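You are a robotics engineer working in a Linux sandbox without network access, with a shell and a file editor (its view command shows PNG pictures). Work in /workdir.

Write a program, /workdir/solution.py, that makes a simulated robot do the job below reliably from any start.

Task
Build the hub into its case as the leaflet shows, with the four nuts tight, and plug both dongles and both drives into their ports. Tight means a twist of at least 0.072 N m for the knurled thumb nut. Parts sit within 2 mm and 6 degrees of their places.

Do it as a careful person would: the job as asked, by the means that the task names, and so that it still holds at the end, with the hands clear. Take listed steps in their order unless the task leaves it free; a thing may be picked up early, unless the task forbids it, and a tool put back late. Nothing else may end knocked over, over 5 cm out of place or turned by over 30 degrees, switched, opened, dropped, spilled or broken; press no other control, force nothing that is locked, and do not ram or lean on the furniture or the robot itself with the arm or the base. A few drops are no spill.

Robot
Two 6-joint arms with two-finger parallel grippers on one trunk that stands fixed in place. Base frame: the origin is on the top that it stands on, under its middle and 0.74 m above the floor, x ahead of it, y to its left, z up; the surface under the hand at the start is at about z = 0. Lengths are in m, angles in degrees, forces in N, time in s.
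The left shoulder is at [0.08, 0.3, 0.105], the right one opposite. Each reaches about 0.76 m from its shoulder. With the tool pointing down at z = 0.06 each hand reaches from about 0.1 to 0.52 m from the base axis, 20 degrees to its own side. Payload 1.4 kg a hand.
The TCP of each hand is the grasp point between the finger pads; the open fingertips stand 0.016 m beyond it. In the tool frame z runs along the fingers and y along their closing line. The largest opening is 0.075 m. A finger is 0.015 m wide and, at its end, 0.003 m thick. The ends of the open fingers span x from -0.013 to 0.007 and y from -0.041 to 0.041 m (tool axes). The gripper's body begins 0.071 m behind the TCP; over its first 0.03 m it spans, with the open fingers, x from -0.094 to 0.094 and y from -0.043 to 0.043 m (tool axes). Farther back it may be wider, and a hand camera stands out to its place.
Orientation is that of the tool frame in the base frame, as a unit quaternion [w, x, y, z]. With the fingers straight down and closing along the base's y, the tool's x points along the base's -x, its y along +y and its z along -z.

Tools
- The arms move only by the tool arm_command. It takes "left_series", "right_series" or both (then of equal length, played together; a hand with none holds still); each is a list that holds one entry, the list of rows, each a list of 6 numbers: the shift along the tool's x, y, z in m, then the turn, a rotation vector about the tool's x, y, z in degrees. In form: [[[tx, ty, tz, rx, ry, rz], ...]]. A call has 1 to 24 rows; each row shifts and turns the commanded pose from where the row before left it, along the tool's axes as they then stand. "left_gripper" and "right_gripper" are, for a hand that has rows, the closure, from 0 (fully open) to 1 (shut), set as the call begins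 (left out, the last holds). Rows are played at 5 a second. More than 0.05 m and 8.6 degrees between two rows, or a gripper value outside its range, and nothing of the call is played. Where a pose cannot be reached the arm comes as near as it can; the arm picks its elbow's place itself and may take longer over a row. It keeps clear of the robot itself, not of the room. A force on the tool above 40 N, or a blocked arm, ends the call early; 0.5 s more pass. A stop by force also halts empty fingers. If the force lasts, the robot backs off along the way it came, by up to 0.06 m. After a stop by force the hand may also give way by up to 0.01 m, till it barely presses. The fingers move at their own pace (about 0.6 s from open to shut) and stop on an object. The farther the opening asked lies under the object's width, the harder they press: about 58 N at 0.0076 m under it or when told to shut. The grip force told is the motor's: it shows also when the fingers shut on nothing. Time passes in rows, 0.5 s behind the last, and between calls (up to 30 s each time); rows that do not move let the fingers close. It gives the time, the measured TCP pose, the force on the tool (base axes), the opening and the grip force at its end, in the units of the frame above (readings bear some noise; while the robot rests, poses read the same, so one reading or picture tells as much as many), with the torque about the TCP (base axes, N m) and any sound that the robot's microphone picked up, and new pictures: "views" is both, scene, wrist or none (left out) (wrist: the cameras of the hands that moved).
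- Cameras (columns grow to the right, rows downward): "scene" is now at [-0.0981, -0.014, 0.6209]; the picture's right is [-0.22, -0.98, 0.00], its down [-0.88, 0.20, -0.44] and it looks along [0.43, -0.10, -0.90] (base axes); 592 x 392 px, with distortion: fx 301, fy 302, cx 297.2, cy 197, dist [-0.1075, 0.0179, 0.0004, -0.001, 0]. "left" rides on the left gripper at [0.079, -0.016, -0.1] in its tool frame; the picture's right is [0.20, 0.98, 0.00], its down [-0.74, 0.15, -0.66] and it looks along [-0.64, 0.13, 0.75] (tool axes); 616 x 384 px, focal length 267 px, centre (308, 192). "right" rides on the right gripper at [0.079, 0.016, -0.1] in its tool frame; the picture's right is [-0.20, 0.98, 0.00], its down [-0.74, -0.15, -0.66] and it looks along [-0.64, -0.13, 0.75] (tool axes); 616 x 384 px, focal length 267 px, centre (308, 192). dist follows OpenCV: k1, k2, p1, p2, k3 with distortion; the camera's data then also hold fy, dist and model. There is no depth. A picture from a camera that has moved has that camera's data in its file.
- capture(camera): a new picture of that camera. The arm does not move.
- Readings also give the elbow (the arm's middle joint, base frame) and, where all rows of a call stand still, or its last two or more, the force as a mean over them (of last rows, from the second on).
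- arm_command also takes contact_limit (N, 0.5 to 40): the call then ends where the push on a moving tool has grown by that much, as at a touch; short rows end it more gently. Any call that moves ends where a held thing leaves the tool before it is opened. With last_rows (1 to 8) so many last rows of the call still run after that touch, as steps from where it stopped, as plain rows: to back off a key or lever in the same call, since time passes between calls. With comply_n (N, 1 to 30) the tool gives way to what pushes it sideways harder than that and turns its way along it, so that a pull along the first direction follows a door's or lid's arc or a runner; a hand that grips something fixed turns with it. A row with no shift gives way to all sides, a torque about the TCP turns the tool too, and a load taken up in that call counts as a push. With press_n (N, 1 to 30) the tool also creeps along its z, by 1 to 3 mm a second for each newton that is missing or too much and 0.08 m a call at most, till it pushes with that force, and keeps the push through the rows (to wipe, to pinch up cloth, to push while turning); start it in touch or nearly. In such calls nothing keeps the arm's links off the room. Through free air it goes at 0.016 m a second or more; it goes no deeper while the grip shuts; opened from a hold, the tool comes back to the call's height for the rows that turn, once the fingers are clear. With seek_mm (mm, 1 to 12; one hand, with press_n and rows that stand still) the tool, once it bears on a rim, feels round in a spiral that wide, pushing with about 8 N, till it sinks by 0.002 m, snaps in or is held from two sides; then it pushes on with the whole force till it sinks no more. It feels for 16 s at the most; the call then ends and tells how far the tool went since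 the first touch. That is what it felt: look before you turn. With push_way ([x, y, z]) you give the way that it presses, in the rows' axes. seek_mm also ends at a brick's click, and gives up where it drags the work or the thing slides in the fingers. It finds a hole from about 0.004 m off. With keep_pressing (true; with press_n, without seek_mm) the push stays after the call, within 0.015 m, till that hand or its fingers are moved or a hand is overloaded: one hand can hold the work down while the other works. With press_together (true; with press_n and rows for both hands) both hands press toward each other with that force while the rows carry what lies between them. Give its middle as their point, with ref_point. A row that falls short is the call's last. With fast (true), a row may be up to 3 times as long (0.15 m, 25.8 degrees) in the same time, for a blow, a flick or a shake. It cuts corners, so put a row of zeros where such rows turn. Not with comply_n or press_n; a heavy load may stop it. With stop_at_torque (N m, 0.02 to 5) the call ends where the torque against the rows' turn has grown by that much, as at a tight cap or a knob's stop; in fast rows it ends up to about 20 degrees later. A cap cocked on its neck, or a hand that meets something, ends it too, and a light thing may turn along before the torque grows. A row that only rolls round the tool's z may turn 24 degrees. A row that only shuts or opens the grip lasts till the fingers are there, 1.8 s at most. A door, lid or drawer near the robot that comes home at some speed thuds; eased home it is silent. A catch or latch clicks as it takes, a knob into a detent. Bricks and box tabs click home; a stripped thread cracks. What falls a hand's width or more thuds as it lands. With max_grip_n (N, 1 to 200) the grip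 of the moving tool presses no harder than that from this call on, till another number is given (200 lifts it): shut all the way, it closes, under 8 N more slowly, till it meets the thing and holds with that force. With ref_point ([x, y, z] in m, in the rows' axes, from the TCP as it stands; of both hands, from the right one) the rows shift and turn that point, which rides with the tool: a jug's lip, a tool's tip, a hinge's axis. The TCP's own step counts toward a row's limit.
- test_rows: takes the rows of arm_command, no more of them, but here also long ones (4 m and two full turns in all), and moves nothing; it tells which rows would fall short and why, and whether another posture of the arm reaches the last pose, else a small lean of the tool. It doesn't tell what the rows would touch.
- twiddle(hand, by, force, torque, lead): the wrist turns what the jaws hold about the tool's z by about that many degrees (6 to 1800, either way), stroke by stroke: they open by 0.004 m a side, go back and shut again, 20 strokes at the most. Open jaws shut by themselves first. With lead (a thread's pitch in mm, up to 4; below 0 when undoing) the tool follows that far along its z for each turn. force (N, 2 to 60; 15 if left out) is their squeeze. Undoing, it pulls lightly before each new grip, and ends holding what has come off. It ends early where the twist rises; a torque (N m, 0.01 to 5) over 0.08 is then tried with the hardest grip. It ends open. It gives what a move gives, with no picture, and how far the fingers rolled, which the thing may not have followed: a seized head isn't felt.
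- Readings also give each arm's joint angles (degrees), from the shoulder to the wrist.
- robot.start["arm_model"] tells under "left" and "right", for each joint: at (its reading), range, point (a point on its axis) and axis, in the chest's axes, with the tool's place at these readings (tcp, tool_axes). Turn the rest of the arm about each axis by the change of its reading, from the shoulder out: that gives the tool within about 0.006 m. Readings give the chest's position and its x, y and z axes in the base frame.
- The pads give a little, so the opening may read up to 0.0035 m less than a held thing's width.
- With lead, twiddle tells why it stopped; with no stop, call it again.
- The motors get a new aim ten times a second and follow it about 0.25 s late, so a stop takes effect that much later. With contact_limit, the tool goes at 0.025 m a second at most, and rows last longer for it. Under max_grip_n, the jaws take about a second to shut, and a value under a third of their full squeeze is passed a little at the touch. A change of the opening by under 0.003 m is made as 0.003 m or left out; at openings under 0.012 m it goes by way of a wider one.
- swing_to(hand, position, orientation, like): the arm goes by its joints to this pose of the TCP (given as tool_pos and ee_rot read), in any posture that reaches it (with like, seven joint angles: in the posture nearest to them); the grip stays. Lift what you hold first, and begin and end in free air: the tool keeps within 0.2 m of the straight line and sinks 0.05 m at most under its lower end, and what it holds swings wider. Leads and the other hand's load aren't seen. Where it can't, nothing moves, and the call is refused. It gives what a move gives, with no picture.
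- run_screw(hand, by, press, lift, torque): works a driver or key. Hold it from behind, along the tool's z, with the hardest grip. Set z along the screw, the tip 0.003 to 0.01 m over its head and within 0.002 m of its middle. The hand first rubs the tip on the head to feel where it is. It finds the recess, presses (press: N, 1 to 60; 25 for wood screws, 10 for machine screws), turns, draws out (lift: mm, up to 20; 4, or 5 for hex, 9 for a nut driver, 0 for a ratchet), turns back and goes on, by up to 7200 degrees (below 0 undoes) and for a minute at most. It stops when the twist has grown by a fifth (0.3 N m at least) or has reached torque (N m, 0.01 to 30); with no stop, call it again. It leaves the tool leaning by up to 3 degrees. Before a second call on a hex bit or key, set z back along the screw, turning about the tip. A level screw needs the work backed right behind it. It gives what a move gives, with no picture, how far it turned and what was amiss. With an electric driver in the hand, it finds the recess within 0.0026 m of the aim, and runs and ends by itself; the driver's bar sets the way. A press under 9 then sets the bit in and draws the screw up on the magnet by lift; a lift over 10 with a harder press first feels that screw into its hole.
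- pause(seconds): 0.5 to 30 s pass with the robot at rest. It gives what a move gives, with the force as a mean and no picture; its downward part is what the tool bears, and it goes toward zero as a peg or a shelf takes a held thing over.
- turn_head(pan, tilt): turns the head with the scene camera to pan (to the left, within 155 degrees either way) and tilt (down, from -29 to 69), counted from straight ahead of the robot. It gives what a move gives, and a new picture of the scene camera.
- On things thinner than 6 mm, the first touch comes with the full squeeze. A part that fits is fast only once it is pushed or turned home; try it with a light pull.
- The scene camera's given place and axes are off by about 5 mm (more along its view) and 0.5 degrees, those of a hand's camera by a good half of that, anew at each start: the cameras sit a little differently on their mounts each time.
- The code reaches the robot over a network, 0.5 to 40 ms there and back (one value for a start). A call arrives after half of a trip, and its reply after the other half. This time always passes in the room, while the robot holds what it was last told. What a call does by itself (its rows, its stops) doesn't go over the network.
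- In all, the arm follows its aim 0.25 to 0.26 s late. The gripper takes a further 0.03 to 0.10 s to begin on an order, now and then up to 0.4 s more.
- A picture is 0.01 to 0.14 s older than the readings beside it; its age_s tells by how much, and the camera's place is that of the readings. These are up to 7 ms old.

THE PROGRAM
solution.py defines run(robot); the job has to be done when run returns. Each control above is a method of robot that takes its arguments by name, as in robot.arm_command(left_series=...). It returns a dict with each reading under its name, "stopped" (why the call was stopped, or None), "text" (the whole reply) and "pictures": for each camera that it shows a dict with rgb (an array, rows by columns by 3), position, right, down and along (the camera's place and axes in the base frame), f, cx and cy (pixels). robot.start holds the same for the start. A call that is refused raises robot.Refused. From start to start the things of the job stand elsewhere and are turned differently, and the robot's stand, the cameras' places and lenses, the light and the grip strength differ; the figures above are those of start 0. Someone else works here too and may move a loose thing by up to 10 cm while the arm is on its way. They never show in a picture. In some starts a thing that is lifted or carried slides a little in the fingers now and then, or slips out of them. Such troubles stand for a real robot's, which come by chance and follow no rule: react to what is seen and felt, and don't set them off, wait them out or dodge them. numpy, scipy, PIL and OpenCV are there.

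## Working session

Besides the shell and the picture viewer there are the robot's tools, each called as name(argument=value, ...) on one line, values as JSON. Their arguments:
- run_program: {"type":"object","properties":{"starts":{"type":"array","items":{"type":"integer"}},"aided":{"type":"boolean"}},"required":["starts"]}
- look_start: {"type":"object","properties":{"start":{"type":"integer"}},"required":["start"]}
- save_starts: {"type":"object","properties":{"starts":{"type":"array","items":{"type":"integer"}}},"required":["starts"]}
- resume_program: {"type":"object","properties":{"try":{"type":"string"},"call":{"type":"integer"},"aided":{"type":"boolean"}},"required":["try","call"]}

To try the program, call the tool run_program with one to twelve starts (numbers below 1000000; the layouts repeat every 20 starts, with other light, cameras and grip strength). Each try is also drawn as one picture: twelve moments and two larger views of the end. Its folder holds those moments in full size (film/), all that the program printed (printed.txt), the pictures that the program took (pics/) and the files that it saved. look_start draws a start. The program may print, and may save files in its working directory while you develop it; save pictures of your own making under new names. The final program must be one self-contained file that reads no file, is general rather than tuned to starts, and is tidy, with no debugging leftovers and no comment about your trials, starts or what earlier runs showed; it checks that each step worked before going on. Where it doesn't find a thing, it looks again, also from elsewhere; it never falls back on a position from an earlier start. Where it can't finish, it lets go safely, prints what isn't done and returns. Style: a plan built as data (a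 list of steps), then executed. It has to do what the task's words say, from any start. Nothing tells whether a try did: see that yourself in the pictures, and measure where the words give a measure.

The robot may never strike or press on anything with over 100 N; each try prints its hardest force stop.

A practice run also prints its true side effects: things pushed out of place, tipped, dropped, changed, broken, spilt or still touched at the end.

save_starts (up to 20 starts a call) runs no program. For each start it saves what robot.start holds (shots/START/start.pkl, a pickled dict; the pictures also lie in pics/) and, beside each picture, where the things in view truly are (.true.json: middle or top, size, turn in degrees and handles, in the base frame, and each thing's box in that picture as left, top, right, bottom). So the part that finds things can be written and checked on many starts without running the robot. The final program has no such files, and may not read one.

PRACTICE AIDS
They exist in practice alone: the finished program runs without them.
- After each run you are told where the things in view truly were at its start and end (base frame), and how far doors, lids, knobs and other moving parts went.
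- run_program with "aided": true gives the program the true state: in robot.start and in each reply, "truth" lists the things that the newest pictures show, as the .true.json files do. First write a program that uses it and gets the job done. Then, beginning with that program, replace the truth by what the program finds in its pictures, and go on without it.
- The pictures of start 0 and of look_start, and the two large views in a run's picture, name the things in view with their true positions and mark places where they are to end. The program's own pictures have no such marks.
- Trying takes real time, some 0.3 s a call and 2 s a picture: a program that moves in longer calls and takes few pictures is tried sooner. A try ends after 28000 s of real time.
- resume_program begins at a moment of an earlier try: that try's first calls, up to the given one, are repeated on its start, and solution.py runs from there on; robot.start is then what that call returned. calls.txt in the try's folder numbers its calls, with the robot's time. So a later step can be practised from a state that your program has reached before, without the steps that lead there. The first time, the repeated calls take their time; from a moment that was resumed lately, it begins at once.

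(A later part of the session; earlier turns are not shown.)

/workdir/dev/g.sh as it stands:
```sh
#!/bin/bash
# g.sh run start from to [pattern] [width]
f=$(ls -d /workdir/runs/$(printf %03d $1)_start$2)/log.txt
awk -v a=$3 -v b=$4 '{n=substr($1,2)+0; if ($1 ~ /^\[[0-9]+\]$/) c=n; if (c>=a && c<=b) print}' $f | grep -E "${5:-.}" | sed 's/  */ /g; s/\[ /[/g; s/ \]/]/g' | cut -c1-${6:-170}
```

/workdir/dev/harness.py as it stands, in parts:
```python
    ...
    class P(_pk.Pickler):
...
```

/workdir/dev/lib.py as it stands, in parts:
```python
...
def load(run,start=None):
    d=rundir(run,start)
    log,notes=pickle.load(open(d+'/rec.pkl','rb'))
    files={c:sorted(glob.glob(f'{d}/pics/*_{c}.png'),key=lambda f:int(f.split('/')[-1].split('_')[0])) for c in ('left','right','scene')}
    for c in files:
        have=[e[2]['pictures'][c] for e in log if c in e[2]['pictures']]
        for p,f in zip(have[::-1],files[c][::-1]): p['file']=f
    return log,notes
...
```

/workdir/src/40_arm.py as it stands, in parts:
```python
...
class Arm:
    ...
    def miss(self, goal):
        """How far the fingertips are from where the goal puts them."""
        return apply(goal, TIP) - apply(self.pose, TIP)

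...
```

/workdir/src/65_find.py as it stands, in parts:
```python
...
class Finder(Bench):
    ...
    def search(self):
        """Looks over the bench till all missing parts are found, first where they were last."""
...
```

```bash
cd /workdir && cat dev/where.py; cat dev/calls.py; python dev/where.py 41 67 'cover' 540 580 | cut -c1-150; dev/g.sh 41 67 556 580 . 150; python dev/calls.py 41 67 left 555 570 | cut -c1-190
```

```text
"""where.py run start regex [from to]: where matching things truly are, whenever that changes (world frame)"""
import sys,pickle,re,numpy as np
run,start,pat=sys.argv[1:4]
a,b=(int(x) for x in (sys.argv[4:6] or (0,99999)))
log,notes=pickle.load(open('/workdir/runs/%03d_start%s/rec.pkl'%(int(run),start),'rb'))
B=next(t['centre'] for n,k,r in log for t in r.get('truth') or [] if 'board' in t['name'])
seen=[];n=0
for i,(_,k,r) in enumerate(log):
    for t in r.get('truth') or []:
        if re.search(pat,t['name']) and 'centre' in t:
            c=np.round(1000*(np.array(t['centre'])-np.array(B)*(1,1,0))).astype(int)
            if not any(nm==t['name'] and np.abs(c-o).max()<=2 for nm,o in seen):
                seen.append((t['name'],c))
                if a<=i<=b and n<40: print(i,t['name'],c,'tilt',t.get('tilt'),'yaw',t.get('yaw')); n+=1
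"""calls.py run start side from to: readings at each call"""
import sys,pickle,numpy as np
np.set_printoptions(precision=1,suppress=True,linewidth=200)
run,start,side,a,b=sys.argv[1:6]
log,notes=pickle.load(open('/workdir/runs/%03d_start%s/rec.pkl'%(int(run),start),'rb'))
for i in range(int(a),int(b)+1):
    n,k,r=log[i]
    if 'clock' not in r: print(i,n); continue
    rows=k.get(side+'_series')
    print(i,n,'rows',len(rows[0]) if rows else '-','g',k.get(side+'_gripper') and round(75*(1-k[side+'_gripper']),1),'t %.1f'%r['clock'],1000*np.array(r[side+'_tool_pos']),'F',np.array(r[side+'_wrist_force']),'w',round(1000*r[side+'_grip_width'],1),r[side+'_finger_force'],r.get('heard',''))
[556] grip 3 10.9 47.7
[559] tight 0.07 [-0. -0. 0. 0.04 0.08 0.11 0.01 0.21 0.19] 66
[560] grip 18.9 18.9 0.1
[562] look left note 163 placed share 0.77 n 423 [0.05 -0.83 0.05 -0.06 -0.09 0.15] [-0.02 0.11 0. 0. 0. -0.94]
[565] grip 3 10.9 41.4
[569] ! arm_command stopped in row 2 (left hand): the held thing left the tool; the commanded pose is now the measured one ['stopped in row 2 (left ha
[569] TROUBLE in screw : the left arm did not get through
[569] RETRY the left arm did not get through
[571] hold 30 0.0 66
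[574] look left note 164 placed share 0.81 n 429 [-0.29 0.33 0.13 0.06 0.06 -0.07] [0.04 0.25 0. 0. 0. -0.33]
[578] grip 3 2.9 0.4
[578] TROUBLE in screw : the nut has fallen off its post
[578] RETRY the nut has fallen off its post
555 arm_command rows 9 g None t 1136.5 [336.5 -32.   77.5] F [-0.9  0.8 -1.1] w 18.2 0.1 
556 arm_command rows 1 g 3.0 t 1137.4 [336.7 -32.   77.6] F [ 1.  -1.6  0.7] w 10.9 47.7 
557 arm_command rows 4 g None t 1138.8 [338.2 -30.8  76.8] F [-9.9  9.2  0.4] w 10.2 44.4 
558 arm_command rows 4 g None t 1140.1 [338.  -32.   76.9] F [-4.   4.3 -0.4] w 10.2 44.7 
559 arm_command rows 4 g None t 1141.5 [338.7 -34.3  77.5] F [ 2.1 -1.4 -0.5] w 10.9 47.8 
560 arm_command rows 1 g 18.9 t 1142.4 [338.8 -33.2  76.3] F [ 1.9 -2.9  1.5] w 18.9 0.1 
561 arm_command rows 13 g None t 1145.7 [336.8 -32.1  76.7] F [ 9.  -8.5  2.8] w 18.9 0.1 
562 capture
563 arm_command rows 9 g None t 1148.2 [337.3 -32.3  78.5] F [ 0.3 -2.4  1.6] w 18.9 0.1 
564 arm_command rows 9 g None t 1150.5 [336.9 -32.2  76.8] F [ 1.  -1.2 -0.3] w 18.9 0.1 
565 arm_command rows 1 g 3.0 t 1151.5 [337.  -31.7  76.9] F [-0.3  0.8 -0.3] w 10.9 41.4 
566 arm_command rows 4 g None t 1152.8 [337.7 -31.   76.3] F [-3.9  3.5  0. ] w 10.2 38.8 
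567 arm_command rows 4 g None t 1154.2 [340.  -32.2  76.1] F [-6.5  7.4  0.2] w 10.6 39.2 
568 arm_command rows 4 g None t 1155.5 [341.5 -35.2  76.8] F [-4.3  6.3 -0.6] w 10.6 39.3 
569 arm_command rows 4 g None t 1156.4 [348.5 -40.8  75.4] F [-2.5  2.9 -1.8] w 3.5 0.1 
570 arm_command rows 2 g None t 1157.3 [347.8 -40.7  75.3] F [ 1.4 -1.6  0.7] w 3.5 0.1 
```

```bash
cd /workdir && cat > dev/case.py <<'E'
"""case.py run start from to: true pose of the cover / case and of nuts near it at each picture, when changed"""
import sys,pickle,numpy as np
run,start,a,b=sys.argv[1:5]
log,notes=pickle.load(open('/workdir/runs/%03d_start%s/rec.pkl'%(int(run),start),'rb'))
B=next(t['centre'] for n,k,r in log for t in r.get('truth') or [] if 'board' in t['name']); last=None
for i in range(int(a),min(int(b),len(log))):
    s=[]
    for t in log[i][2].get('truth') or []:
        c=np.round(1000*(np.array(t['centre'])-np.array(B)*(1,1,0))).astype(int) if 'centre' in t else None
        if 'cover' in t['name']: s.insert(0,f"cover {c} yaw {t['yaw']:.0f} tilt {t.get('tilt')}")
        if 'nut' in t['name'] and np.abs(c[:2]).max()<75 and c[2]>30: s.append(f"nut {c} t{t.get('tilt')}")
    s=' | '.join(s)
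    if s and s!=last: print(i,s); last=s
E
python dev/case.py 41 67 540 710 | cut -c1-150 | head -24; echo; python dev/case.py 41 62 670 780 | cut -c1-150 | head -30
```

```text
540 cover [-10   1  55] yaw -91 tilt 0 | nut [-34 -23  61] t0
543 cover [-10   0  55] yaw -90 tilt 0 | nut [-33 -23  61] t0
544 cover [-10   1  55] yaw -91 tilt 0 | nut [-34 -23  62] t1
545 cover [-10   1  56] yaw -91 tilt 1 | nut [-33 -23  62] t1
546 cover [-10   0  56] yaw -91 tilt 1 | nut [-33 -23  62] t1
547 cover [-10   0  55] yaw -91 tilt 1 | nut [-33 -23  61] t1
548 cover [-10   0  55] yaw -91 tilt 0 | nut [-34 -23  61] t0
569 cover [-10   0  55] yaw -90 tilt 0 | nut [-34 -23  61] t0
577 cover [-10   0  55] yaw -90 tilt 0 | nut [-33 -23  61] t0
659 cover [-10   0  55] yaw -90 tilt 0 | nut [ 8  3 76] t3 | nut [-33 -23  61] t0
660 cover [-10   0  55] yaw -90 tilt 0 | nut [-32 -25  72] t1 | nut [-33 -23  61] t0
661 cover [-10   0  55] yaw -90 tilt 0 | nut [-33 -24  70] t0 | nut [-33 -23  61] t0
664 cover [-10   0  55] yaw -90 tilt 0 | nut [-33 -23  70] t0 | nut [-33 -23  61] t0
665 cover [-10   0  55] yaw -90 tilt 0 | nut [-33 -24  70] t0 | nut [-33 -23  61] t0
666 cover [-10   0  55] yaw -90 tilt 0 | nut [-33 -23  70] t0 | nut [-33 -23  61] t0
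667 cover [-10   0  55] yaw -90 tilt 0 | nut [-33 -23  70] t1 | nut [-33 -23  61] t0
669 cover [-10   0  55] yaw -90 tilt 0 | nut [-34 -24  75] t0 | nut [-33 -23  61] t0
671 cover [-10   0  55] yaw -90 tilt 0 | nut [-33 -23  73] t0 | nut [-33 -23  61] t0
672 cover [-10   0  55] yaw -90 tilt 0 | nut [-34 -23  70] t1 | nut [-33 -23  61] t0
674 cover [-10   0  55] yaw -90 tilt 0 | nut [-34 -23  73] t0 | nut [-33 -23  61] t0
676 cover [-10   0  55] yaw -90 tilt 0 | nut [-33 -23  72] t0 | nut [-33 -23  61] t0
677 cover [-10   0  55] yaw -90 tilt 0 | nut [-34 -23  71] t0 | nut [-33 -23  61] t0
678 cover [-10   0  55] yaw -90 tilt 0 | nut [-34 -23  72] t0 | nut [-33 -23  61] t0
680 cover [-10   0  55] yaw -90 tilt 0 | nut [-34 -23  70] t0 | nut [-33 -23  61] t0

670 cover [-10   0  55] yaw -91 tilt 0 | nut [-34 -23  61] t0
684 cover [-10   0  55] yaw -91 tilt 0 | nut [-33 -23  61] t0
685 cover [-10   0  55] yaw -91 tilt 0 | nut [-34 -23  61] t0
711 cover [-10   0  55] yaw -91 tilt 0 | nut [-34  23  74] t0 | nut [-34 -23  61] t0
712 cover [-10   0  55] yaw -91 tilt 0 | nut [-33  24  72] t1 | nut [-34 -23  61] t0
714 cover [-10   0  55] yaw -91 tilt 0 | nut [-33  25  69] t1 | nut [-34 -23  61] t0
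715 cover [-10   0  55] yaw -91 tilt 0 | nut [-33  24  68] t0 | nut [-34 -23  61] t0
716 cover [-10   0  55] yaw -91 tilt 0 | nut [-33  24  63] t0 | nut [-34 -23  61] t0
718 cover [-10   0  55] yaw -90 tilt 1 | nut [-33  24  64] t1 | nut [-33 -23  62] t1
719 cover [-10   0  55] yaw -90 tilt 0 | nut [-33  24  64] t1 | nut [-34 -23  61] t0
720 cover [-10   0  55] yaw -90 tilt 0 | nut [-34  24  67] t1 | nut [-34 -23  61] t0
721 cover [-10   0  55] yaw -90 tilt 0 | nut [-33  25  69] t1 | nut [-34 -23  61] t0
722 cover [-10   0  55] yaw -90 tilt 0 | nut [-33  24  67] t1 | nut [-34 -23  61] t0
723 cover [-10   0  55] yaw -90 tilt 0 | nut [-33  24  63] t0 | nut [-34 -23  61] t0
725 cover [-10   0  55] yaw -90 tilt 0 | nut [-33  23  65] t0 | nut [-34 -23  61] t0
726 cover [-10   0  55] yaw -90 tilt 0 | nut [-33  24  66] t0 | nut [-34 -23  61] t0
727 cover [-10   0  55] yaw -90 tilt 0 | nut [-33  25  68] t0 | nut [-34 -23  61] t0
728 cover [-10   0  55] yaw -90 tilt 0 | nut [-34  23  67] t0 | nut [-34 -23  61] t0
730 cover [-10   0  55] yaw -90 tilt 0 | nut [-33  25  70] t0 | nut [-34 -23  61] t0
731 cover [-10   0  55] yaw -90 tilt 0 | nut [-34  24  63] t0 | nut [-34 -23  61] t0
733 cover [-10   0  55] yaw -90 tilt 0 | nut [-34  23  64] t0 | nut [-34 -23  61] t0
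735 cover [-10   0  55] yaw -90 tilt 0 | nut [-34  24  65] t0 | nut [-34 -23  61] t0
736 cover [-10   0  55] yaw -90 tilt 0 | nut [-33  25  68] t0 | nut [-34 -23  61] t0
737 cover [-10   0  55] yaw -90 tilt 0 | nut [-34  23  67] t0 | nut [-34 -23  61] t0
738 cover [-10   0  55] yaw -90 tilt 0 | nut [-33  23  67] t0 | nut [-34 -23  61] t0
739 cover [-10   0  55] yaw -90 tilt 0 | nut [-33  24  63] t0 | nut [-33 -23  61] t0
741 cover [-10   0  55] yaw -90 tilt 0 | nut [-33  24  64] t0 | nut [-33 -23  61] t0
744 cover [-10   0  56] yaw -90 tilt 1 | nut [-33  24  65] t1 | nut [-33 -23  62] t1
745 cover [-9  0 56] yaw -90 tilt 2 | nut [-33  23  66] t2 | nut [-33 -23  62] t2
746 cover [-9  0 56] yaw -90 tilt 2 | nut [-33  23  65] t2 | nut [-33 -23  62] t2
```

```bash
cd /workdir && python dev/case.py 41 63 900 1250 | cut -c1-190 | awk 'NR<=26'; dev/g.sh 41 63 1030 1073 'pecked|blocked|TROUBLE|grip|hold|!' 150
```

```text
900 cover [-10   0  55] yaw -91 tilt 0 | nut [ 13 -23  61] t0 | nut [-34 -23  61] t0 | nut [-33  24  61] t0
911 cover [-10   0  55] yaw -91 tilt 1 | nut [ 12 -23  62] t1 | nut [-34 -23  61] t1 | nut [-34  24  61] t1
912 cover [-10   0  55] yaw -91 tilt 0 | nut [ 13 -23  61] t0 | nut [-34 -23  61] t0 | nut [-33  24  61] t0
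923 cover [-9  0 55] yaw -90 tilt 0 | nut [ 13 -23  61] t0 | nut [-33 -23  61] t0 | nut [-33  24  61] t0
924 cover [-10   0  55] yaw -91 tilt 0 | nut [ 13 -23  61] t0 | nut [-34 -23  61] t0 | nut [-33  24  61] t0
951 cover [-10  -4  59] yaw -97 tilt 0 | nut [  9 -29  65] t0 | nut [-37 -23  65] t0 | nut [-31  23  65] t0
1013 cover [-10  -4  59] yaw -97 tilt 0 | nut [-37 -23  65] t0 | nut [-31  23  65] t0
1021 cover [-10  -4  59] yaw -97 tilt 0 | nut [-31  23  64] t0
1022 cover [-10  -4  59] yaw -97 tilt 0 | nut [-31  23  65] t0
1036 cover [-10  -4  59] yaw -97 tilt 0 | nut [  9 -29  65] t0 | nut [-37 -23  65] t0 | nut [-31  23  65] t0
1042 cover [-10  -4  59] yaw -97 tilt 0 | nut [-37 -23  65] t0 | nut [-31  23  65] t0
1044 cover [-10  -4  59] yaw -97 tilt 0 | nut [11 26 70] t1 | nut [-37 -23  65] t0 | nut [-31  23  65] t0
1045 cover [-10  -4  59] yaw -97 tilt 0 | nut [13 25 67] t1 | nut [-37 -23  65] t0 | nut [-31  23  65] t0
1046 cover [-10  -4  59] yaw -97 tilt 0 | nut [  9 -29  65] t0 | nut [13 25 67] t1 | nut [-37 -23  65] t0 | nut [-31  23  65] t0
1047 cover [-10  -4  59] yaw -97 tilt 0 | nut [  9 -29  65] t0 | nut [12 25 67] t1 | nut [-37 -23  65] t0 | nut [-31  23  65] t0
1048 cover [-10  -4  59] yaw -97 tilt 0 | nut [  9 -29  64] t0 | nut [13 26 66] t1 | nut [-37 -23  64] t0 | nut [-31  23  64] t0
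1049 cover [-10  -4  58] yaw -97 tilt 0 | nut [  9 -29  64] t0 | nut [13 26 66] t1 | nut [-37 -23  64] t0 | nut [-31  23  64] t0
1050 cover [-10  -4  59] yaw -97 tilt 0 | nut [  9 -29  65] t0 | nut [12 25 72] t1 | nut [-37 -23  65] t0 | nut [-31  23  65] t0
1052 cover [-10  -4  59] yaw -97 tilt 0 | nut [  9 -29  65] t0 | nut [13 23 71] t1 | nut [-37 -23  65] t0 | nut [-31  23  65] t0
1053 cover [-10  -4  59] yaw -97 tilt 0 | nut [  9 -29  65] t0 | nut [15 24 72] t1 | nut [-37 -23  65] t0 | nut [-31  23  65] t0
1054 cover [-10  -4  59] yaw -97 tilt 0 | nut [  9 -29  65] t0 | nut [14 23 70] t1 | nut [-37 -23  65] t0 | nut [-31  23  65] t0
1055 cover [-10  -4  59] yaw -97 tilt 0 | nut [  9 -29  65] t0 | nut [15 23 69] t1 | nut [-37 -23  65] t0 | nut [-31  23  65] t0
1056 cover [-10  -4  59] yaw -97 tilt 0 | nut [  9 -29  65] t0 | nut [14 23 66] t0 | nut [-37 -23  65] t0 | nut [-31  23  65] t0
1058 cover [-10  -4  59] yaw -97 tilt 0 | nut [  9 -29  65] t0 | nut [14 24 65] t1 | nut [-37 -23  65] t0 | nut [-31  23  65] t0
1060 cover [-11  -4  59] yaw -97 tilt 0 | nut [  9 -29  65] t0 | nut [15 24 65] t2 | nut [-37 -23  65] t0 | nut [-31  23  65] t0
1061 cover [-11  -3  59] yaw -97 tilt 1 | nut [  9 -29  65] t1 | nut [18 24 65] t2 | nut [-37 -23  65] t1 | nut [-32  23  64] t1
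[1040] grip 8 10.9 22.8
[1048] pecked [-1.72 -0.63 -2.66] [2.2 2.8 8.6]
[1049] blocked [-1.38 -1.19 -5.19] [-3.02 -1.19 1.07]
[1056] pecked [-0.34 0.76 1.49] [2.1 2.2 3.3]
[1057] blocked [-0.64 0.56 -1.] [0.06 0.08 0.01]
[1065] grip 18.9 18.9 0.2
[1067] hold 30 0.0 7
[1072] grip 3 3.7 0.0
[1072] TROUBLE in screw : the nut has fallen off its post
```

```bash
cd /workdir && dev/g.sh 41 62 698 778 'pecked|blocked|TROUBLE|grip|hold|!|load|approached' 150 | cut -c1-140; python dev/case.py 41 62 746 780 | cut -c1-120; grep -h ' tight ' runs/041_start*/log.txt | sed 's/  */ /g; s/\[ /[/g; s/ \]/]/g; s/0\././g' | awk '{print $(NF-5),$(NF-4),$(NF-3),$(NF-2),$(NF-1),$NF}' | paste - - -
```

```text
[707] grip 8 11.1 20.6
[709] load note 203 share 0.6 n 47 [0.36 0.01 11.96] [0.14 0.27 0. -0.07 0.04 -0.]
[713] load note 205 share 0.37 n 49 [0.34 0. 11.95] [0.02 0.01 0.02 -0.05 0.03 0.]
[715] approached [0.21 -0.01 -0.49] trim [0.77 -2.1 1.08]
[716] pecked [0.29 0.29 1.15] [0.7 0.6 3.]
[717] load note 207 share 0.48 n 49 [0.34 -0.02 11.89] [0.03 -0.01 0.05 -0.03 0.02 0.]
[717] blocked [0.02 0.4 -1.29] [-0.19 -0.59 -0.19]
[717] load note 208 share 0.49 n 52 [0.47 0. 11.69] [-0.09 -0.11 -0. -0.04 0.02 0.]
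[719] load note 210 share 0.44 n 52 [0.51 -0.01 11.69] [-0.01 -0.04 0. 0.03 -0.02 0.]
[722] approached [-0.08 0.38 -0.12] trim [0.46 -2.25 0.41]
[723] pecked [0.16 0.55 0.84] [3.5 2.1 4.7]
[724] load note 212 share 0.47 n 52 [0.52 -0.02 11.66] [0. -0.01 0.03 -0.02 0.01 -0.]
[724] blocked [-0.19 0.44 -1.51] [-0.25 -0.52 -0.12]
[724] load note 213 share 0.48 n 53 [0.52 -0.01 11.66] [-0. 0. 0.01 -0.03 0.02 -0.]
[726] load note 215 share 0.51 n 52 [0.51 0.03 11.71] [-0.03 0.02 -0.05 -0.06 0.03 -0.]
[730] approached [-0.55 -0.57 -2.19] trim [-0.02 -1.98 -0.5]
[731] pecked [0.16 0.6 0.96] [1.9 3.3 5.3]
[732] load note 217 share 0.44 n 51 [0.5 0.03 11.68] [0. 0.02 0.03 -0.04 0.02 0.]
[732] blocked [-0.15 0.46 -1.5] [-0.23 -0.55 -0.14]
[732] load note 218 share 0.47 n 52 [0.52 0.02 11.67] [-0. -0.02 0.01 -0.05 0.03 0.]
[734] load note 220 share 0.49 n 50 [0.49 0.05 11.69] [-0.01 0.04 -0.02 -0.06 0.04 -0.]
[738] approached [0.31 0.72 -0.08] trim [1.12 -2.19 0.01]
[739] pecked [-0.87 0.51 1.03] [1.4 1.7 4.8]
[740] load note 222 share 0.5 n 53 [0.3 0.07 11.59] [0.07 0.17 0.1 -0.09 0.05 -0.]
[740] blocked [-0.19 0.54 -1.54] [-0.19 -0.54 -0.17]
[740] load note 223 share 0.49 n 52 [0.25 0.08 11.64] [0.02 0.05 -0. -0.05 0.03 0.]
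[742] load note 225 share 0.47 n 50 [0.28 0.08 11.65] [-0.01 -0.03 -0.01 -0.02 0.01 0.]
[746] approached [-1.07 1.28 1.41] trim [-1.54 0.66 3.38]
[747] pecked [0.8 -0.39 0.85] [1.7 0.2 3.5]
[748] load note 227 share 0.56 n 51 [0.32 0.1 11.68] [-0.04 -0.02 -0.03 -0.03 0.02 0.]
[748] blocked [-0.21 0.67 -1.58] [-0.07 -0.54 -0.22]
[748] load note 228 share 0.56 n 51 [0.29 0.12 11.76] [0. 0.04 0. -0.05 0.03 0.]
[750] load note 230 share 0.44 n 49 [0.32 0.11 11.78] [-0.01 -0.03 -0.01 -0.02 0.01 0.]
[752] approached [-0.3 -0.27 1.38] trim [-1.88 0.32 3.9]
[753] pecked [-0.33 0.65 0.67] [3.9 3.1 2.6]
[754] load note 232 share 0.42 n 49 [0.36 0.07 11.73] [0.01 -0.06 0.04 -0.01 0.01 0.]
[754] blocked [-0.22 0.69 -1.63] [-0.07 -0.54 -0.22]
[754] load note 233 share 0.43 n 50 [0.3 0.05 11.85] [0.05 0.04 0.01 -0.04 0.02 0.]
[756] load note 235 share 0.44 n 49 [0.35 0.04 11.87] [-0.02 -0.05 -0.02 0.01 -0. 0.]
[760] approached [-0.42 1.36 0.13] trim [-2.75 3.85 4.25]
[761] pecked [0.63 -0.25 0.76] [1. -2.5 0.8]
[762] load note 237 share 0.48 n 49 [0.43 0.03 11.89] [-0.03 -0.07 -0.02 0.03 -0.02 0.]
[762] blocked [-0.21 0.59 -1.62] [-0.13 -0.54 -0.18]
[762] load note 238 share 0.5 n 49 [0.36 0.02 12.] [0.04 0.05 0.01 0. -0. 0.]
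[762] TROUBLE in screw : the nut does not go in
[766] load note 240 share 0.42 n 52 [0.29 -0.01 11.91] [0.06 0.05 0.09 0.09 -0.05 -0.]
[767] ! arm_command stopped in row 10 (right hand): the force on the tool passed its limit at 40 N (the readings are from after the stop); t
[767] TROUBLE in put_down : the right arm did not get through
[768] ! arm_command None ['stops so far: 1, the hardest at 40 N']
[769] ! arm_command None ['stops so far: 1, the hardest at 40 N']
[770] ! arm_command None ['stops so far: 1, the hardest at 40 N']
[771] load note 242 share 0.2 n 37 [0.29 -0.01 11.91] [0. 0. 0. -0. -0. 0.]
[772] ! arm_command stopped in row 4 (right hand): the held thing left the tool; the commanded pose is now the measured one ['stops so far: 
[772] TROUBLE in put_down : the right arm did not get through
[773] ! arm_command None ['stops so far: 1, the hardest at 40 N']
[774] ! arm_command None ['stops so far: 1, the hardest at 40 N']
[775] ! arm_command stopped in row 22 (right hand): the held thing left the tool; the commanded pose is now the measured one ['stops so far:
[775] TROUBLE in fly : the nut has slipped out of the fingers
[776] ! arm_command None ['stops so far: 1, the hardest at 40 N']
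[777] ! arm_command None ['stops so far: 1, the hardest at 40 N']
[778] ! arm_command None ['stops so far: 1, the hardest at 40 N']
746 cover [-9  0 56] yaw -90 tilt 2 | nut [-33  23  65] t2 | nut [-33 -23  62] t2
747 cover [-10   0  55] yaw -90 tilt 0 | nut [-34  24  63] t0 | nut [-34 -23  61] t0
749 cover [-10   0  55] yaw -90 tilt 0 | nut [-34  24  64] t0 | nut [-34 -23  61] t0
751 cover [-10   0  57] yaw -90 tilt 1 | nut [-33  24  66] t1 | nut [-33 -23  63] t1
752 cover [-10   0  57] yaw -90 tilt 1 | nut [-33  24  65] t1 | nut [-33 -23  63] t1
753 cover [-10   0  55] yaw -90 tilt 0 | nut [-34  24  63] t0 | nut [-34 -23  61] t0
755 cover [-10   0  56] yaw -90 tilt 0 | nut [-33  24  64] t0 | nut [-33 -23  62] t0
757 cover [-10   0  57] yaw -90 tilt 1 | nut [-33  24  65] t1 | nut [-33 -23  63] t1
758 cover [-10   0  57] yaw -90 tilt 1 | nut [-33  24  66] t1 | nut [-33 -23  63] t1
760 cover [-10   0  58] yaw -90 tilt 1 | nut [-33  24  67] t1 | nut [-33 -23  64] t1
761 cover [-10   0  55] yaw -90 tilt 0 | nut [-34  24  63] t0 | nut [-34 -23  61] t0
764 cover [-17   3  63] yaw -97 tilt 13 | nut [-36  27  78] t13 | nut [-42 -18  72] t13
765 cover [-88  28  49] yaw -100 tilt 25
767 cover [-116   33   51] yaw -102 tilt 62
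769 cover [-116   31   62] yaw -102 tilt 61
770 cover [-91  45  50] yaw -18 tilt 66 | nut [-74  23  31] t67
772 cover [-91  45  52] yaw -17 tilt 65 | nut [-74  24  33] t65
774 cover [-96  46  58] yaw -13 tilt 58
775 cover [-107   33   46] yaw -82 tilt 90
776 cover [-107   32   46] yaw -81 tilt 89
777 cover [-113   31   40] yaw -71 tilt 93
.04 .03 .07 .15 .16] 64	.11 .01 .12 .13 .09] 112	.01 -. .06 .14 .17] 63
.01 .05 .13 .09 .18] 65	-.02 .06 .06 .14 .19] 64	.03 .03 .13 .12 .13] 64
.04 .04 .07 .15 .16] 64	.02 .04 .08 .18 .18] 64	.04 .02 .1 .09 .18] 64
.05 .02 .08 .11 .15] 64	-.04 .03 .06 .12 .18] 63	. .03 .06 .14 .14] 63
-.01 .08 .11 .08 .19] 64	.02 -. .07 .1 .18] 63	.01 .02 .06 .11 .16] 63
.01 .03 .11 .18 .15] 64	.05 .05 .08 .14 .13] 64	-.01 .03 .09 .19 .12] 64
.03 .04 .12 .16 .14] 64	. .02 .08 .14 .16] 64	. .04 .08 .14 .2] 63
.1 -.01 .16 .1 .11] 66	-.02 .09 .15 .06 .19] 65	.01 . .09 .2 .13] 65
.08 .11 .01 .21 .19] 66	.01 -. .07 .12 .17] 63	.03 .05 .09 .19 .12] 64
.04 .05 .1 .08 .17] 64	.01 .04 .07 .12 .23] 64	.04 .06 .07 .11 .16] 64
.05 .06 .08 .16 .15] 64	.01 .02 .09 .14 .2] 63	.03 .06 .09 .13 .18] 64
.04 .05 .06 .17 .17] 64	.07 .07 .1 .08 .23] 64	-.01 .04 .13 .02 .18] 65
-.01 .02 .11 .16 .12] 64	.06 .03 .13 .17 .15] 64	.01 .06 .1 .13 .11] 64
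.04 .07 .1 .12 .17] 64	-.01 .04 .17 .09 .14] 64	
```

```bash
cd /workdir && cat > dev/onpost.py <<'E'
import pickle, glob, re, sys, numpy as np
np.set_printoptions(precision=2,suppress=True,linewidth=200)
rows=[]
vec=lambda l:[np.array([float(x) for x in m.split()]) for m in re.findall(r'\[([^\]]*)\]',l)[1:]]
for d in sorted(sum((glob.glob(f'/workdir/runs/{int(r):03d}_start*') for r in sys.argv[1:]),[])):
    try: log,notes=pickle.load(open(d+'/rec.pkl','rb'))
    except Exception: continue
    if not log[0][2].get('truth'): continue
    B=next(t['centre'] for n,k,r in log for t in r.get('truth') or [] if 'board' in t['name'])
    step=None
    for l in open(d+'/log.txt'):
        if ' STEP ' in l: step=l.split()[4]; seat=vec(l)[0]+(-10,0,0); k=0
        if step!='nut': continue
        if ' pecked ' in l: miss=vec(l)
        if 'look ' in l and 'note' in l: lk=l
        if ' load ' in l: ld=l
        if ' blocked ' in l:
            c=int(l[1:l.index(']')]); off,cr=vec(l)
            if c>=len(log): continue
            T=log[c][2].get('truth') or []; P=lambda t:1000*(np.array(t['centre'])-np.array(B)*(1,1,0))
            N=[P(t) for t in T if 'nut' in t['name']]; C=[P(t) for t in T if 'cover' in t['name']]
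            if not N or not C or abs(C[0][2]-55)>0.6: continue
            n=min(N,key=lambda p:np.linalg.norm(p[:2]-seat[:2])); k+=1
            rows.append((d[14:],c,k,round(n[2]),np.linalg.norm(cr),off,cr,miss[0],miss[1],int(re.search(r'note (\d+)',ld).group(1)),float(re.search(r'share ([\d.]+)',ld).group(1))))
pickle.dump(rows,open('/tmp/onpost.pkl','wb'))
for z in sorted({r[3] for r in rows}):
    R=[r for r in rows if r[3]==z]; print('z',z,'n',len(R),'cross',np.quantile([r[4] for r in R],[0,.1,.5,.9,.97,1]),'missz',np.quantile([r[7][2] for r in R],[0,.1,.5,.9,1]))
for r in rows:
    if (r[3]<=63 and r[4]>0.42 and '041_start62' not in r[0]) or r[3]>63: print(r[0],r[1],r[2],'z',r[3],'%.2f'%r[4],r[5],r[7],r[10])
E
python dev/onpost.py 30 31 32 33 34 35 36 37 39 41 | cut -c1-130
```

```text
z 61 n 8 cross [ 0.77  0.83  1.35 10.95 11.02 11.05] missz [-4.78 -3.03  0.54  0.83  0.85]
z 63 n 227 cross [0.01 0.14 0.31 0.53 0.6  0.9 ] missz [-0.59  0.75  1.24  1.65  3.52]
z 64 n 7 cross [2.07 2.12 2.34 2.96 3.21 3.32] missz [-0.43 -0.11  0.26  0.85  1.28]
z 70 n 1 cross [3.76 3.76 3.76 3.76 3.76 3.76] missz [-4.37 -4.37 -4.37 -4.37 -4.37]
030_start23 526 1 z 63 0.44 [-0.13  0.1  -0.98] [0.26 0.38 1.46] 0.83
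030_start29 547 1 z 63 0.46 [ 0.34 -0.32 -0.13] [ 0.29 -0.37  2.34] 0.74
030_start32 532 1 z 63 0.44 [ 0.25 -0.12 -0.65] [-0.07 -0.33  1.4 ] 0.69
030_start33 454 1 z 64 2.07 [ 1.15 -0.56 -1.88] [ 0.12 -0.7   0.41] 0.5
030_start33 609 1 z 63 0.48 [ 0.36  0.18 -0.33] [ 1.4  -0.21  1.32] 0.53
030_start33 775 1 z 63 0.45 [ 0.25  0.21 -0.6 ] [-0.39  0.32  1.65] 0.68
030_start36 544 1 z 64 2.34 [ 1.4  -0.91 -1.7 ] [ 0.72 -0.53  0.57] 0.56
030_start36 552 2 z 63 0.50 [ 0.05  0.56 -0.8 ] [-0.56  0.13  1.6 ] 0.62
030_start36 845 1 z 63 0.59 [-0.26  0.69 -1.81] [-0.15 -0.27  0.06] 0.53
030_start36 997 1 z 63 0.51 [-0.23  0.32 -1.41] [ 0.29 -0.53  1.35] 0.73
032_start23 517 1 z 63 0.52 [-0.01  0.03 -0.93] [-0.02  0.34  1.45] 0.79
032_start32 634 1 z 63 0.51 [ 0.41 -0.04 -0.89] [ 0.   -0.17  1.28] 0.77
034_start20 620 1 z 63 0.47 [ 0.66  0.45 -0.73] [0.53 0.31 1.36] 0.75
034_start23 547 1 z 63 0.49 [ 0.08  0.24 -0.86] [-0.21  0.46  1.8 ] 0.7
034_start29 502 1 z 63 0.48 [ 0.12 -0.08 -0.61] [0.02 0.22 1.37] 0.69
034_start30 602 1 z 63 0.52 [-1.24  0.39 -1.7 ] [0.28 0.6  0.62] 0.71
034_start30 748 1 z 63 0.42 [-0.    1.11 -1.91] [0.19 0.41 0.04] 0.37
034_start31 579 1 z 63 0.52 [-0.14  0.06 -1.11] [0.31 0.41 1.27] 0.83
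034_start31 718 1 z 63 0.49 [ 0.2   0.11 -0.67] [ 0.41 -0.53  1.36] 0.71
036_start26 438 1 z 63 0.54 [ 0.72  0.42 -1.07] [-0.16  0.42  1.49] 0.39
036_start26 593 1 z 63 0.56 [ 0.86  0.71 -1.31] [0.37 0.7  0.95] 0.42
036_start29 583 1 z 63 0.53 [-0.01  0.44 -1.12] [ 0.99 -0.09  1.08] 0.7
036_start33 582 1 z 63 0.64 [ 0.3   0.7  -0.38] [0.65 0.21 1.24] 0.66
036_start35 576 1 z 63 0.70 [ 0.29  0.45 -0.88] [-0.71  0.15  1.35] 0.67
036_start35 584 2 z 64 2.38 [-0.4  -1.49 -2.34] [-0.62 -0.43  0.1 ] 0.56
036_start38 581 1 z 63 0.42 [ 0.56  0.32 -0.58] [0.42 0.03 1.43] 0.69
039_start42 544 1 z 63 0.58 [ 0.1  0.5 -1. ] [-0.44  0.35  0.83] 0.46
039_start42 552 2 z 64 2.72 [ 1.63 -0.19 -2.49] [ 1.38 -0.23 -0.43] 0.3
039_start42 560 3 z 63 0.59 [ 0.34  0.35 -0.54] [-0.39  0.33  1.56] 0.45
039_start42 568 4 z 63 0.58 [-0.19  0.69 -1.53] [-0.83 -0.13  0.6 ] 0.41
039_start42 576 5 z 63 0.46 [-0.19  0.69 -1.3 ] [ 0.7  -0.15  0.6 ] 0.36
039_start45 370 1 z 63 0.42 [ 0.69  0.73 -1.04] [-0.18  0.04  1.4 ] 0.54
039_start46 376 1 z 63 0.47 [ 0.68  0.51 -1.05] [-0.08  0.61  1.09] 0.56
039_start47 403 1 z 63 0.56 [ 0.78  0.56 -1.26] [ 0.27 -0.48  1.29] 0.58
039_start48 453 1 z 63 0.62 [ 0.87  0.61 -1.48] [0.43 0.9  0.86] 0.68
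039_start48 459 2 z 63 0.50 [ 0.79  0.79 -1.63] [0.46 0.5  0.85] 0.71
039_start48 611 1 z 63 0.45 [ 0.45 -0.07 -0.11] [ 0.04 -0.24  1.4 ] 0.63
039_start48 757 1 z 63 0.47 [ 0.29  0.1  -0.99] [-0.31  0.01  1.03] 0.66
039_start50 506 1 z 63 0.52 [-1.83  0.88 -2.85] [-0.76  0.13 -0.59] 0.69
039_start50 679 1 z 63 0.45 [ 0.64  0.46 -0.79] [-0.3   0.1   1.21] 0.7
039_start50 834 1 z 63 0.50 [ 0.04  0.24 -0.93] [-0.14 -0.2   1.23] 0.74
039_start51 360 1 z 64 2.15 [ 1.04 -0.01 -2.26] [-0.   -0.1   0.21] 0.71
039_start51 506 1 z 63 0.47 [-0.19 -0.03 -0.99] [-0.37 -0.1   1.23] 0.66
039_start52 834 1 z 63 0.54 [ 0.75  0.56 -1.36] [0.06 0.28 0.76] 0.55
039_start56 571 1 z 63 0.58 [ 0.25  0.3  -0.75] [0.91 0.21 1.3 ] 0.75
039_start56 579 2 z 63 0.47 [-0.3   0.77 -1.5 ] [0.02 0.29 0.74] 0.82
041_start61 742 1 z 63 0.45 [ 0.42  0.53 -1.31] [0.11 0.35 0.95] 0.62
041_start64 485 1 z 63 0.44 [-0.3  -0.21 -0.55] [-0.34 -0.04  1.62] 0.64
041_start65 433 1 z 63 0.90 [ 0.1  -0.63 -0.74] [ 0.41 -0.65  1.05] 0.75
041_start65 440 2 z 63 0.47 [-1.09  0.14 -1.  ] [0.51 0.45 0.61] 0.65
041_start66 782 1 z 63 0.46 [ 0.32 -0.11 -0.53] [ 0.22 -0.39  1.41] 0.61
041_start67 668 2 z 70 3.76 [-0.17  0.06 -6.99] [-0.52 -0.24 -4.37] 0.27
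041_start67 673 3 z 61 0.86 [ 0.18  0.19 -1.51] [-0.15  0.06  0.71] 0.06
041_start67 681 4 z 61 0.93 [ 0.29 -0.08 -1.29] [ 0.11 -0.42  0.82] 0.1
041_start67 689 5 z 61 0.77 [-1.57  1.07 -1.62] [-1.87  0.84  0.43] 0.12
041_start67 695 6 z 61 1.61 [ 0.79 -0.59 -1.46] [ 0.44 -0.9   0.57] 0.33
041_start67 703 7 z 61 1.08 [-0.41  1.71 -1.46] [-0.92  1.57  0.85] 0.23
041_start67 709 8 z 61 2.07 [ 1.   -1.16 -1.45] [ 0.5  -1.32  0.51] 0.5
041_start67 804 9 z 61 10.91 [ 8.25 -2.1  -7.34] [ 6.52 -1.28 -4.78] 0.55
041_start67 812 10 z 61 11.05 [ 9.23 -3.   -5.29] [ 6.65 -0.65 -2.28] 0.59
041_start68 499 1 z 63 0.46 [ 0.66  0.65 -1.35] [0.88 0.47 1.16] 0.69
041_start69 614 1 z 63 0.55 [-0.04  0.21 -1.17] [-0.33  0.53  1.35] 0.76
041_start69 784 1 z 63 0.47 [-0.05  0.28 -1.18] [ 0.08 -0.01  1.11] 0.71
041_start71 418 1 z 63 0.72 [-1.37  0.32 -0.84] [-0.79  0.14  1.2 ] 0.58
041_start71 426 2 z 64 3.32 [ 2.18 -1.18 -2.24] [-0.07  0.28  0.26] 0.62
041_start71 434 3 z 64 2.16 [ 1.19 -1.22 -1.34] [ 0.45 -0.43  1.28] 0.51
041_start71 442 4 z 63 0.46 [-1.11  0.18 -0.96] [-1.47  0.69  1.47] 0.63
041_start71 607 1 z 63 0.55 [-0.12 -0.19 -0.88] [ 0.07 -0.53  1.38] 0.64
041_start72 587 1 z 63 0.43 [ 0.73  0.31 -0.96] [0.59 0.62 1.  ] 0.47
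```

```bash
cd /workdir && python dev/calls.py 41 63 right 913 940 | cut -c1-100; dev/g.sh 41 63 913 952 . 130 | head -20; python - <<'E'
import pickle
log,notes=pickle.load(open('/workdir/runs/041_start63/rec.pkl','rb'))
for i in range(920,953):
    print(i,[(t['centre'],t['yaw'],t.get('tilt')) for t in log[i][2].get('truth') or [] if 'cover' in t['name']],end='; ')
E
```

```text
913 arm_command rows 4 g None t 1736.5 [385.8 -76.8  75.3] F [1.7 1.7 0. ] w 10.5 36.3 
914 arm_command rows 4 g None t 1737.8 [385.5 -77.3  74.6] F [ 0.7  0.1 -0.1] w 10.4 35.2 
915 arm_command rows 4 g None t 1739.2 [385.2 -77.5  74.4] F [6.1 4.4 1.8] w 10.2 34.6 
916 arm_command rows 4 g None t 1740.5 [384.1 -76.7  74.3] F [9.  3.8 3.2] w 10.2 33.9 
917 arm_command rows 4 g None t 1741.9 [383.8 -76.4  74.1] F [3.6 2.  0.7] w 10.4 35.6 
918 arm_command rows 1 g 18.4 t 1742.8 [383.3 -76.6  73.1] F [ 0.  -0.4  0.1] w 18.4 0.0 
919 arm_command rows 24 g None t 1748.3 [386.2 -75.   75.9] F [4.1 3.5 1.1] w 18.4 0.0 
920 arm_command rows 5 g None t 1749.8 [384.6 -74.9  75.8] F [3.1 2.9 1.3] w 18.4 0.0 
921 capture
922 arm_command rows 9 g None t 1752.4 [385.8 -72.8  77.3] F [-0.2 -1.5  0.4] w 18.4 0.1 
923 arm_command rows 1 g 3.0 t 1753.3 [385.4 -73.1  77.3] F [2.1 1.7 2.2] w 10.9 43.0 
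924 arm_command rows 4 g None t 1754.7 [385.5 -73.5  76.9] F [-3.3 -3.  -0.3] w 10.2 39.8 
925 arm_command rows 4 g None t 1756.0 [386.3 -74.1  76.8] F [6.9 4.6 2. ] w 10.7 42.3 
926 arm_command rows 4 g None t 1757.4 [385.8 -77.2  76.2] F [-9.8 -6.8 -0.1] w 10.2 38.5 
927 arm_command rows 4 g None t 1758.8 [385.2 -77.6  76. ] F [6.5 4.3 3.9] w 10.9 42.5 
928 arm_command rows 4 g None t 1760.1 [384.3 -77.5  75.5] F [6.9 4.3 2.7] w 10.5 41.2 
929 arm_command rows 4 g None t 1761.5 [382.9 -76.   74.9] F [1.7 0.9 2.7] w 10.4 39.4 
930 arm_command rows 4 g None t 1762.9 [383.7 -74.8  75.2] F [5.5 2.2 2.9] w 10.9 42.2 
931 arm_command rows 1 g 18.9 t 1764.2 [383.2 -74.3  75. ] F [0. 0. 0.] w 18.9 0.0 
932 arm_command rows 24 g None t 1769.7 [384.8 -75.7  74.3] F [4.6 2.9 1.1] w 18.9 0.0 
933 arm_command rows 5 g None t 1771.5 [385.5 -76.3  75.9] F [-6.9 -4.9 -2.2] w 18.9 0.1 
934 capture
935 arm_command rows 3 g None t 1772.8 [384.  -76.3  74.3] F [-2.3 -2.3 -0.8] w 18.9 0.1 
936 arm_command rows 3 g None t 1773.9 [382.6 -76.1  89.6] F [-1.  -0.4 -1. ] w 18.9 0.0 
937 capture
938 arm_command rows 1 g None t 1776.4 [381.6 -76.4  89.6] F [2.4 2.2 1. ] w 18.9 0.0 
939 arm_command rows 22 g 20.0 t 1781.4 [ 526.9 -215.6   39.9] F [6.2 1.2 3.2] w 18.9 0.0 
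940 capture
[917] tight 0.08 [0.02 -0.02 0. -0.02 0. 0.03 0.06 0.14 0.14] 63
[918] grip 18.4 18.4 0.0
[921] look right note 213 placed share 0.72 n 643 [0.15 -0.46 -0.31 -0.04 -0.02 0.12] [-0.02 -0.02 0. 0. 0. -0.73]
[923] grip 3 10.9 43.0
[931] grip 18.9 18.9 0.0
[934] look right note 214 placed share 0.73 n 652 [-0.22 0.7 0.41 -0.09 0.08 -0.17] [-0.09 -0.04 0. 0. 0. -0.78]
[934] PROBE 63 yaw (134.0, 0.061) (110.0, 0.061) grip 42.2 [0.16 0.27 0.11 0.12 0.22 0.05 0.12]
[937] look right note 215 placed share 0.73 n 662 [-0.04 -0.36 -0.54 0.01 -0.09 0.08] [0.04 -0.02 0. 0. 0. -0.71]
[937] locate nut note 216 share 0.91 n 51 [13.07 -23.95 60.86] [-0.07 -0.24 0.26 0. 0. 0.]
[937] confirm 0.91 51 [-0.08 -0.24 0.26]
[937] CHECKPOINT 13
[937] STEP 13 screw nut [23.4 23.4 29.1]
[937] pick nut right [156.93 -163.23 6.] lean 90.0 yaw,tilt [-8.42 15.] -> [-125. 50. 16.2] [60. 15.] merit -29.47
[940] look right note 217 placed share 0.94 n 252 [-0.14 -0.13 0.51 0.06 -0.09 -0.03] [0. 0. 0. 0. 0. 0.]
[940] locate nut note 218 share 0.88 n 69 [156.79 -162.36 6.] [0.78 0. -0.41 0. 0.25 0.]
[947] grip 8 10.5 26.2
[949] look right note 219 placed share 0.94 n 317 [0.21 0.4 -0.14 0.07 0.05 -0.08] [0. 0. 0. 0. 0. 0.]
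[949] load note 220 share 0.29 n 56 [2.73 -0. 10.34] [0. 0. 0. 0. 0. 0.]
920 [([0.361, -0.055, 0.055], -91.0, 0)]; 921 [([0.361, -0.055, 0.055], -91.0, 0)]; 922 [([0.361, -0.055, 0.055], -91.0, 0)]; 923 [([0.362, -0.055, 0.055], -90.0, 0)]; 924 [([0.361, -0.055, 0.055], -91.0, 0)]; 925 [([0.361, -0.055, 0.055], -91.0, 0)]; 926 [([0.361, -0.055, 0.055], -91.0, 0)]; 927 [([0.361, -0.055, 0.055], -91.0, 0)]; 928 [([0.361, -0.055, 0.055], -91.0, 0)]; 929 [([0.361, -0.055, 0.055], -91.0, 0)]; 930 [([0.361, -0.055, 0.055], -91.0, 0)]; 931 [([0.361, -0.055, 0.055], -91.0, 0)]; 932 [([0.361, -0.055, 0.055], -91.0, 0)]; 933 [([0.361, -0.055, 0.055], -91.0, 0)]; 934 [([0.361, -0.055, 0.055], -91.0, 0)]; 935 [([0.361, -0.055, 0.055], -91.0, 0)]; 936 [([0.361, -0.055, 0.055], -91.0, 0)]; 937 [([0.361, -0.055, 0.055], -91.0, 0)]; 938 [([0.361, -0.055, 0.055], -91.0, 0)]; 939 [([0.361, -0.055, 0.055], -91.0, 0)]; 940 [([0.361, -0.055, 0.055], -91.0, 0)]; 941 [([0.361, -0.055, 0.055], -91.0, 0)]; 942 [([0.361, -0.055, 0.055], -91.0, 0)]; 943 [([0.361, -0.055, 0.055], -91.0, 0)]; 944 [([0.361, -0.055, 0.055], -91.0, 0)]; 945 [([0.361, -0.055, 0.055], -91.0, 0)]; 946 [([0.361, -0.055, 0.055], -91.0, 0)]; 947 [([0.361, -0.055, 0.055], -91.0, 0)]; 948 [([0.361, -0.055, 0.055], -91.0, 0)]; 949 [([0.361, -0.055, 0.055], -91.0, 0)]; 950 [([0.361, -0.055, 0.055], -91.0, 0)]; 951 [([0.361, -0.059, 0.059], -97.0, 0)]; 952 [([0.361, -0.059, 0.059], -97.0, 0)]; 
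```

```bash
cd /workdir && python dev/calls.py 41 63 right 947 956 | cut -c1-100; python dev/calls.py 41 63 left 950 952 | cut -c1-100; dev/g.sh 41 63 949 1007 . 130 | head -24; python dev/where.py 41 63 'nut|case|hub' 935 1010; python dev/case.py 41 67 700 1200 | cut -d'|' -f1 | awk '{k=$0; sub(/^[0-9]+ /,"",k); if (k!=p) print; p=k}' | head -20
```

```text
947 arm_command rows 1 g 8.0 t 1797.5 [ 528.1 -217.5   18. ] F [9.9 2.9 5.2] w 10.5 26.2 
948 arm_command rows 3 g None t 1798.7 [ 527.9 -217.5   17.5] F [-3.1 -0.5  1.8] w 10.5 25.4 
949 capture
950 arm_command rows 6 g None t 1800.7 [ 525.4 -218.7   25.6] F [ 4.5  1.2 -1.2] w 10.5 25.6 
951 arm_command rows 24 g None t 1806.2 [246.3  -1.2  32.1] F [2.  1.7 0.2] w 10.5 25.4 
952 arm_command rows 1 g None t 1806.9 [246.3  -1.2  32. ] F [1.4 1.6 0.5] w 10.5 25.5 
953 capture
954 arm_command rows 10 g None t 1810.3 [245.6   0.4  28.9] F [1.7 1.9 3.4] w 10.5 25.9 
955 arm_command rows 9 g None t 1812.6 [245.5  -1.3  29.2] F [0.4 0.6 1.1] w 10.5 26.0 
956 arm_command rows 9 g None t 1815.0 [246.8  -1.5  32.3] F [-0.2  0.1 -0.8] w 10.5 25.2 
950 arm_command rows - g None t 1800.7 [259.9 467.2 193.3] F [ 0.1  0.1 -0.7] w 18.4 0.1 
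951 arm_command rows - g None t 1806.2 [259.9 467.2 193.3] F [0.6 0.2 0.3] w 18.4 0.0 
952 arm_command rows - g None t 1806.9 [260.  467.2 193.3] F [ 1.2 -0.2  0. ] w 18.4 0.1 
[949] look right note 219 placed share 0.94 n 317 [0.21 0.4 -0.14 0.07 0.05 -0.08] [0. 0. 0. 0. 0. 0.]
[949] load note 220 share 0.29 n 56 [2.73 -0. 10.34] [0. 0. 0. 0. 0. 0.]
[953] look right note 221 NOT PLACED share 0.34 n 691 [0. 0. 0. 0. 0. 0.] [0. 0. 0. 0. 0. 0.]
[953] load note 222 share 0.4 n 74 [1.55 -0.05 9.44] [0.11 1.2 0.88 -0.02 -0. 0.]
[958] grip 18.5 18.5 0.1
[962] look right note 223 placed share 0.67 n 781 [0.05 -0.06 0.25 -0.1 0.01 -0.03] [0.61 -0.41 0. 0. 0. -0.28]
[964] look right note 224 placed share 0.53 n 953 [0.19 -0.22 0.07 -0.1 -0.02 -0.] [0.07 0.2 0. 0. 0. -0.87]
[966] look right note 225 placed share 0.68 n 689 [0.3 -0.02 -0.68 0.14 0.19 0.03] [-0.06 -0.34 0. 0. 0. 0.4]
[968] look right note 226 placed share 0.64 n 463 [-0.37 -0.01 -0.37 0.07 0.15 -0.1] [0.61 0.03 0. 0. 0. 0.87]
[968] identify nut [-0.19 -63.41 14.75]
[970] look right note 227 placed share 0.87 n 429 [0.28 0.14 0.51 -0.02 0.02 -0.01] [0. 0. 0. 0. 0. 0.]
[973] look right note 228 placed share 0.87 n 188 [0.14 -0.23 0.32 0.04 0.06 0.05] [0. 0. 0. 0. 0. 0.]
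[976] look right note 229 placed share 0.9 n 239 [1.04 1.75 1.35 -0.14 -0.1 0.12] [0. 0. 0. 0. 0. 0.]
[978] look right note 230 placed share 0.89 n 235 [0.03 0.24 0.18 0.01 -0.02 -0.04] [0. 0. 0. 0. 0. 0.]
[978] identify nut [-24.16 280.29 4.55]
[981] look right note 231 placed share 0.53 n 643 [-0.37 -0.08 -0.17 0.1 0.01 -0.05] [-0.17 -0.01 0. 0. 0. -0.34]
[983] look right note 232 placed share 0.69 n 481 [-0.14 0.26 -0.18 -0.03 0.04 -0.08] [0. 0. 0. 0. 0. 0.]
[985] look right note 233 placed share 0.48 n 1021 [0.5 0.33 0.68 -0.05 -0.01 0.03] [0.57 -0.21 0. 0. 0. -0.76]
[987] look right note 234 placed share 0.49 n 1034 [0.34 0.32 0.41 0.06 -0.04 0.14] [0.39 0.06 0. 0. 0. -1.26]
[987] identify nut [-7.78 55.09 14.75]
[989] look right note 235 placed share 0.71 n 828 [-0.35 0.16 0.74 -0.24 0.06 -0.09] [0.46 0.6 0. 0. 0. -0.34]
[991] look right note 236 placed share 0.76 n 462 [0.06 0.38 0.64 -0.14 0.01 0.04] [0. 0. 0. 0. 0. 0.]
[993] look right note 237 placed share 0.68 n 704 [0.67 0.21 0.06 -0.06 0.3 -0.11] [0.03 0.78 0. 0. 0. -1.54]
[995] look right note 238 placed share 0.62 n 534 [0.17 -0.41 -0.19 -0.05 0.12 -0.02] [0.17 0.17 0. 0. 0. 0.07]
944 hub case leaflet [275  19 133] tilt 0 yaw -88.0
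950 knurled thumb nut [ 155 -164   14] tilt 90 yaw 82.0
951 soldered hub [-11  -4  48] tilt 0 yaw -97.0
951 case cover [-10  -4  59] tilt 0 yaw -97.0
951 knurled thumb nut [  9 -29  65] tilt 0 yaw 103.0
951 knurled thumb nut [-125   51   20] tilt 91 yaw 150.0
951 knurled thumb nut [-37 -23  65] tilt 0 yaw 3.0
951 case bottom [-11  -3  47] tilt 0 yaw -97.0
954 knurled thumb nut [-126   53   17] tilt 90 yaw 150.0
958 knurled thumb nut [-123   52   16] tilt 90 yaw 150.0
700 cover [-10   0  55] yaw -90 tilt 0 
796 cover [-9  0 55] yaw -90 tilt 0 
797 cover [-10   0  55] yaw -90 tilt 0 
802 cover [-9  0 55] yaw -90 tilt 0 
805 cover [-8  0 57] yaw -90 tilt 4 
808 cover [-9 -1 56] yaw -90 tilt 2 
811 cover [-9 -1 55] yaw -90 tilt 1 
813 cover [-8 -1 57] yaw -90 tilt 3 
815 cover [-8 -2 57] yaw -90 tilt 3 
817 cover [-8 -2 57] yaw -90 tilt 4 
818 cover [-8 -2 58] yaw -90 tilt 4 
819 cover [-9 -2 57] yaw -90 tilt 4 
821 cover [-8 -3 59] yaw -90 tilt 6 
823 cover [-8 -4 59] yaw -90 tilt 7 
824 cover [-8 -4 60] yaw -90 tilt 8 
825 cover [-7 -5 60] yaw -90 tilt 9 
826 cover [-7 -5 61] yaw -90 tilt 10 
827 cover [-7 -6 61] yaw -90 tilt 11 
829 cover [-6 -8 64] yaw -90 tilt 15 
831 cover [ -4 -10  67] yaw -88 tilt 18 
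```

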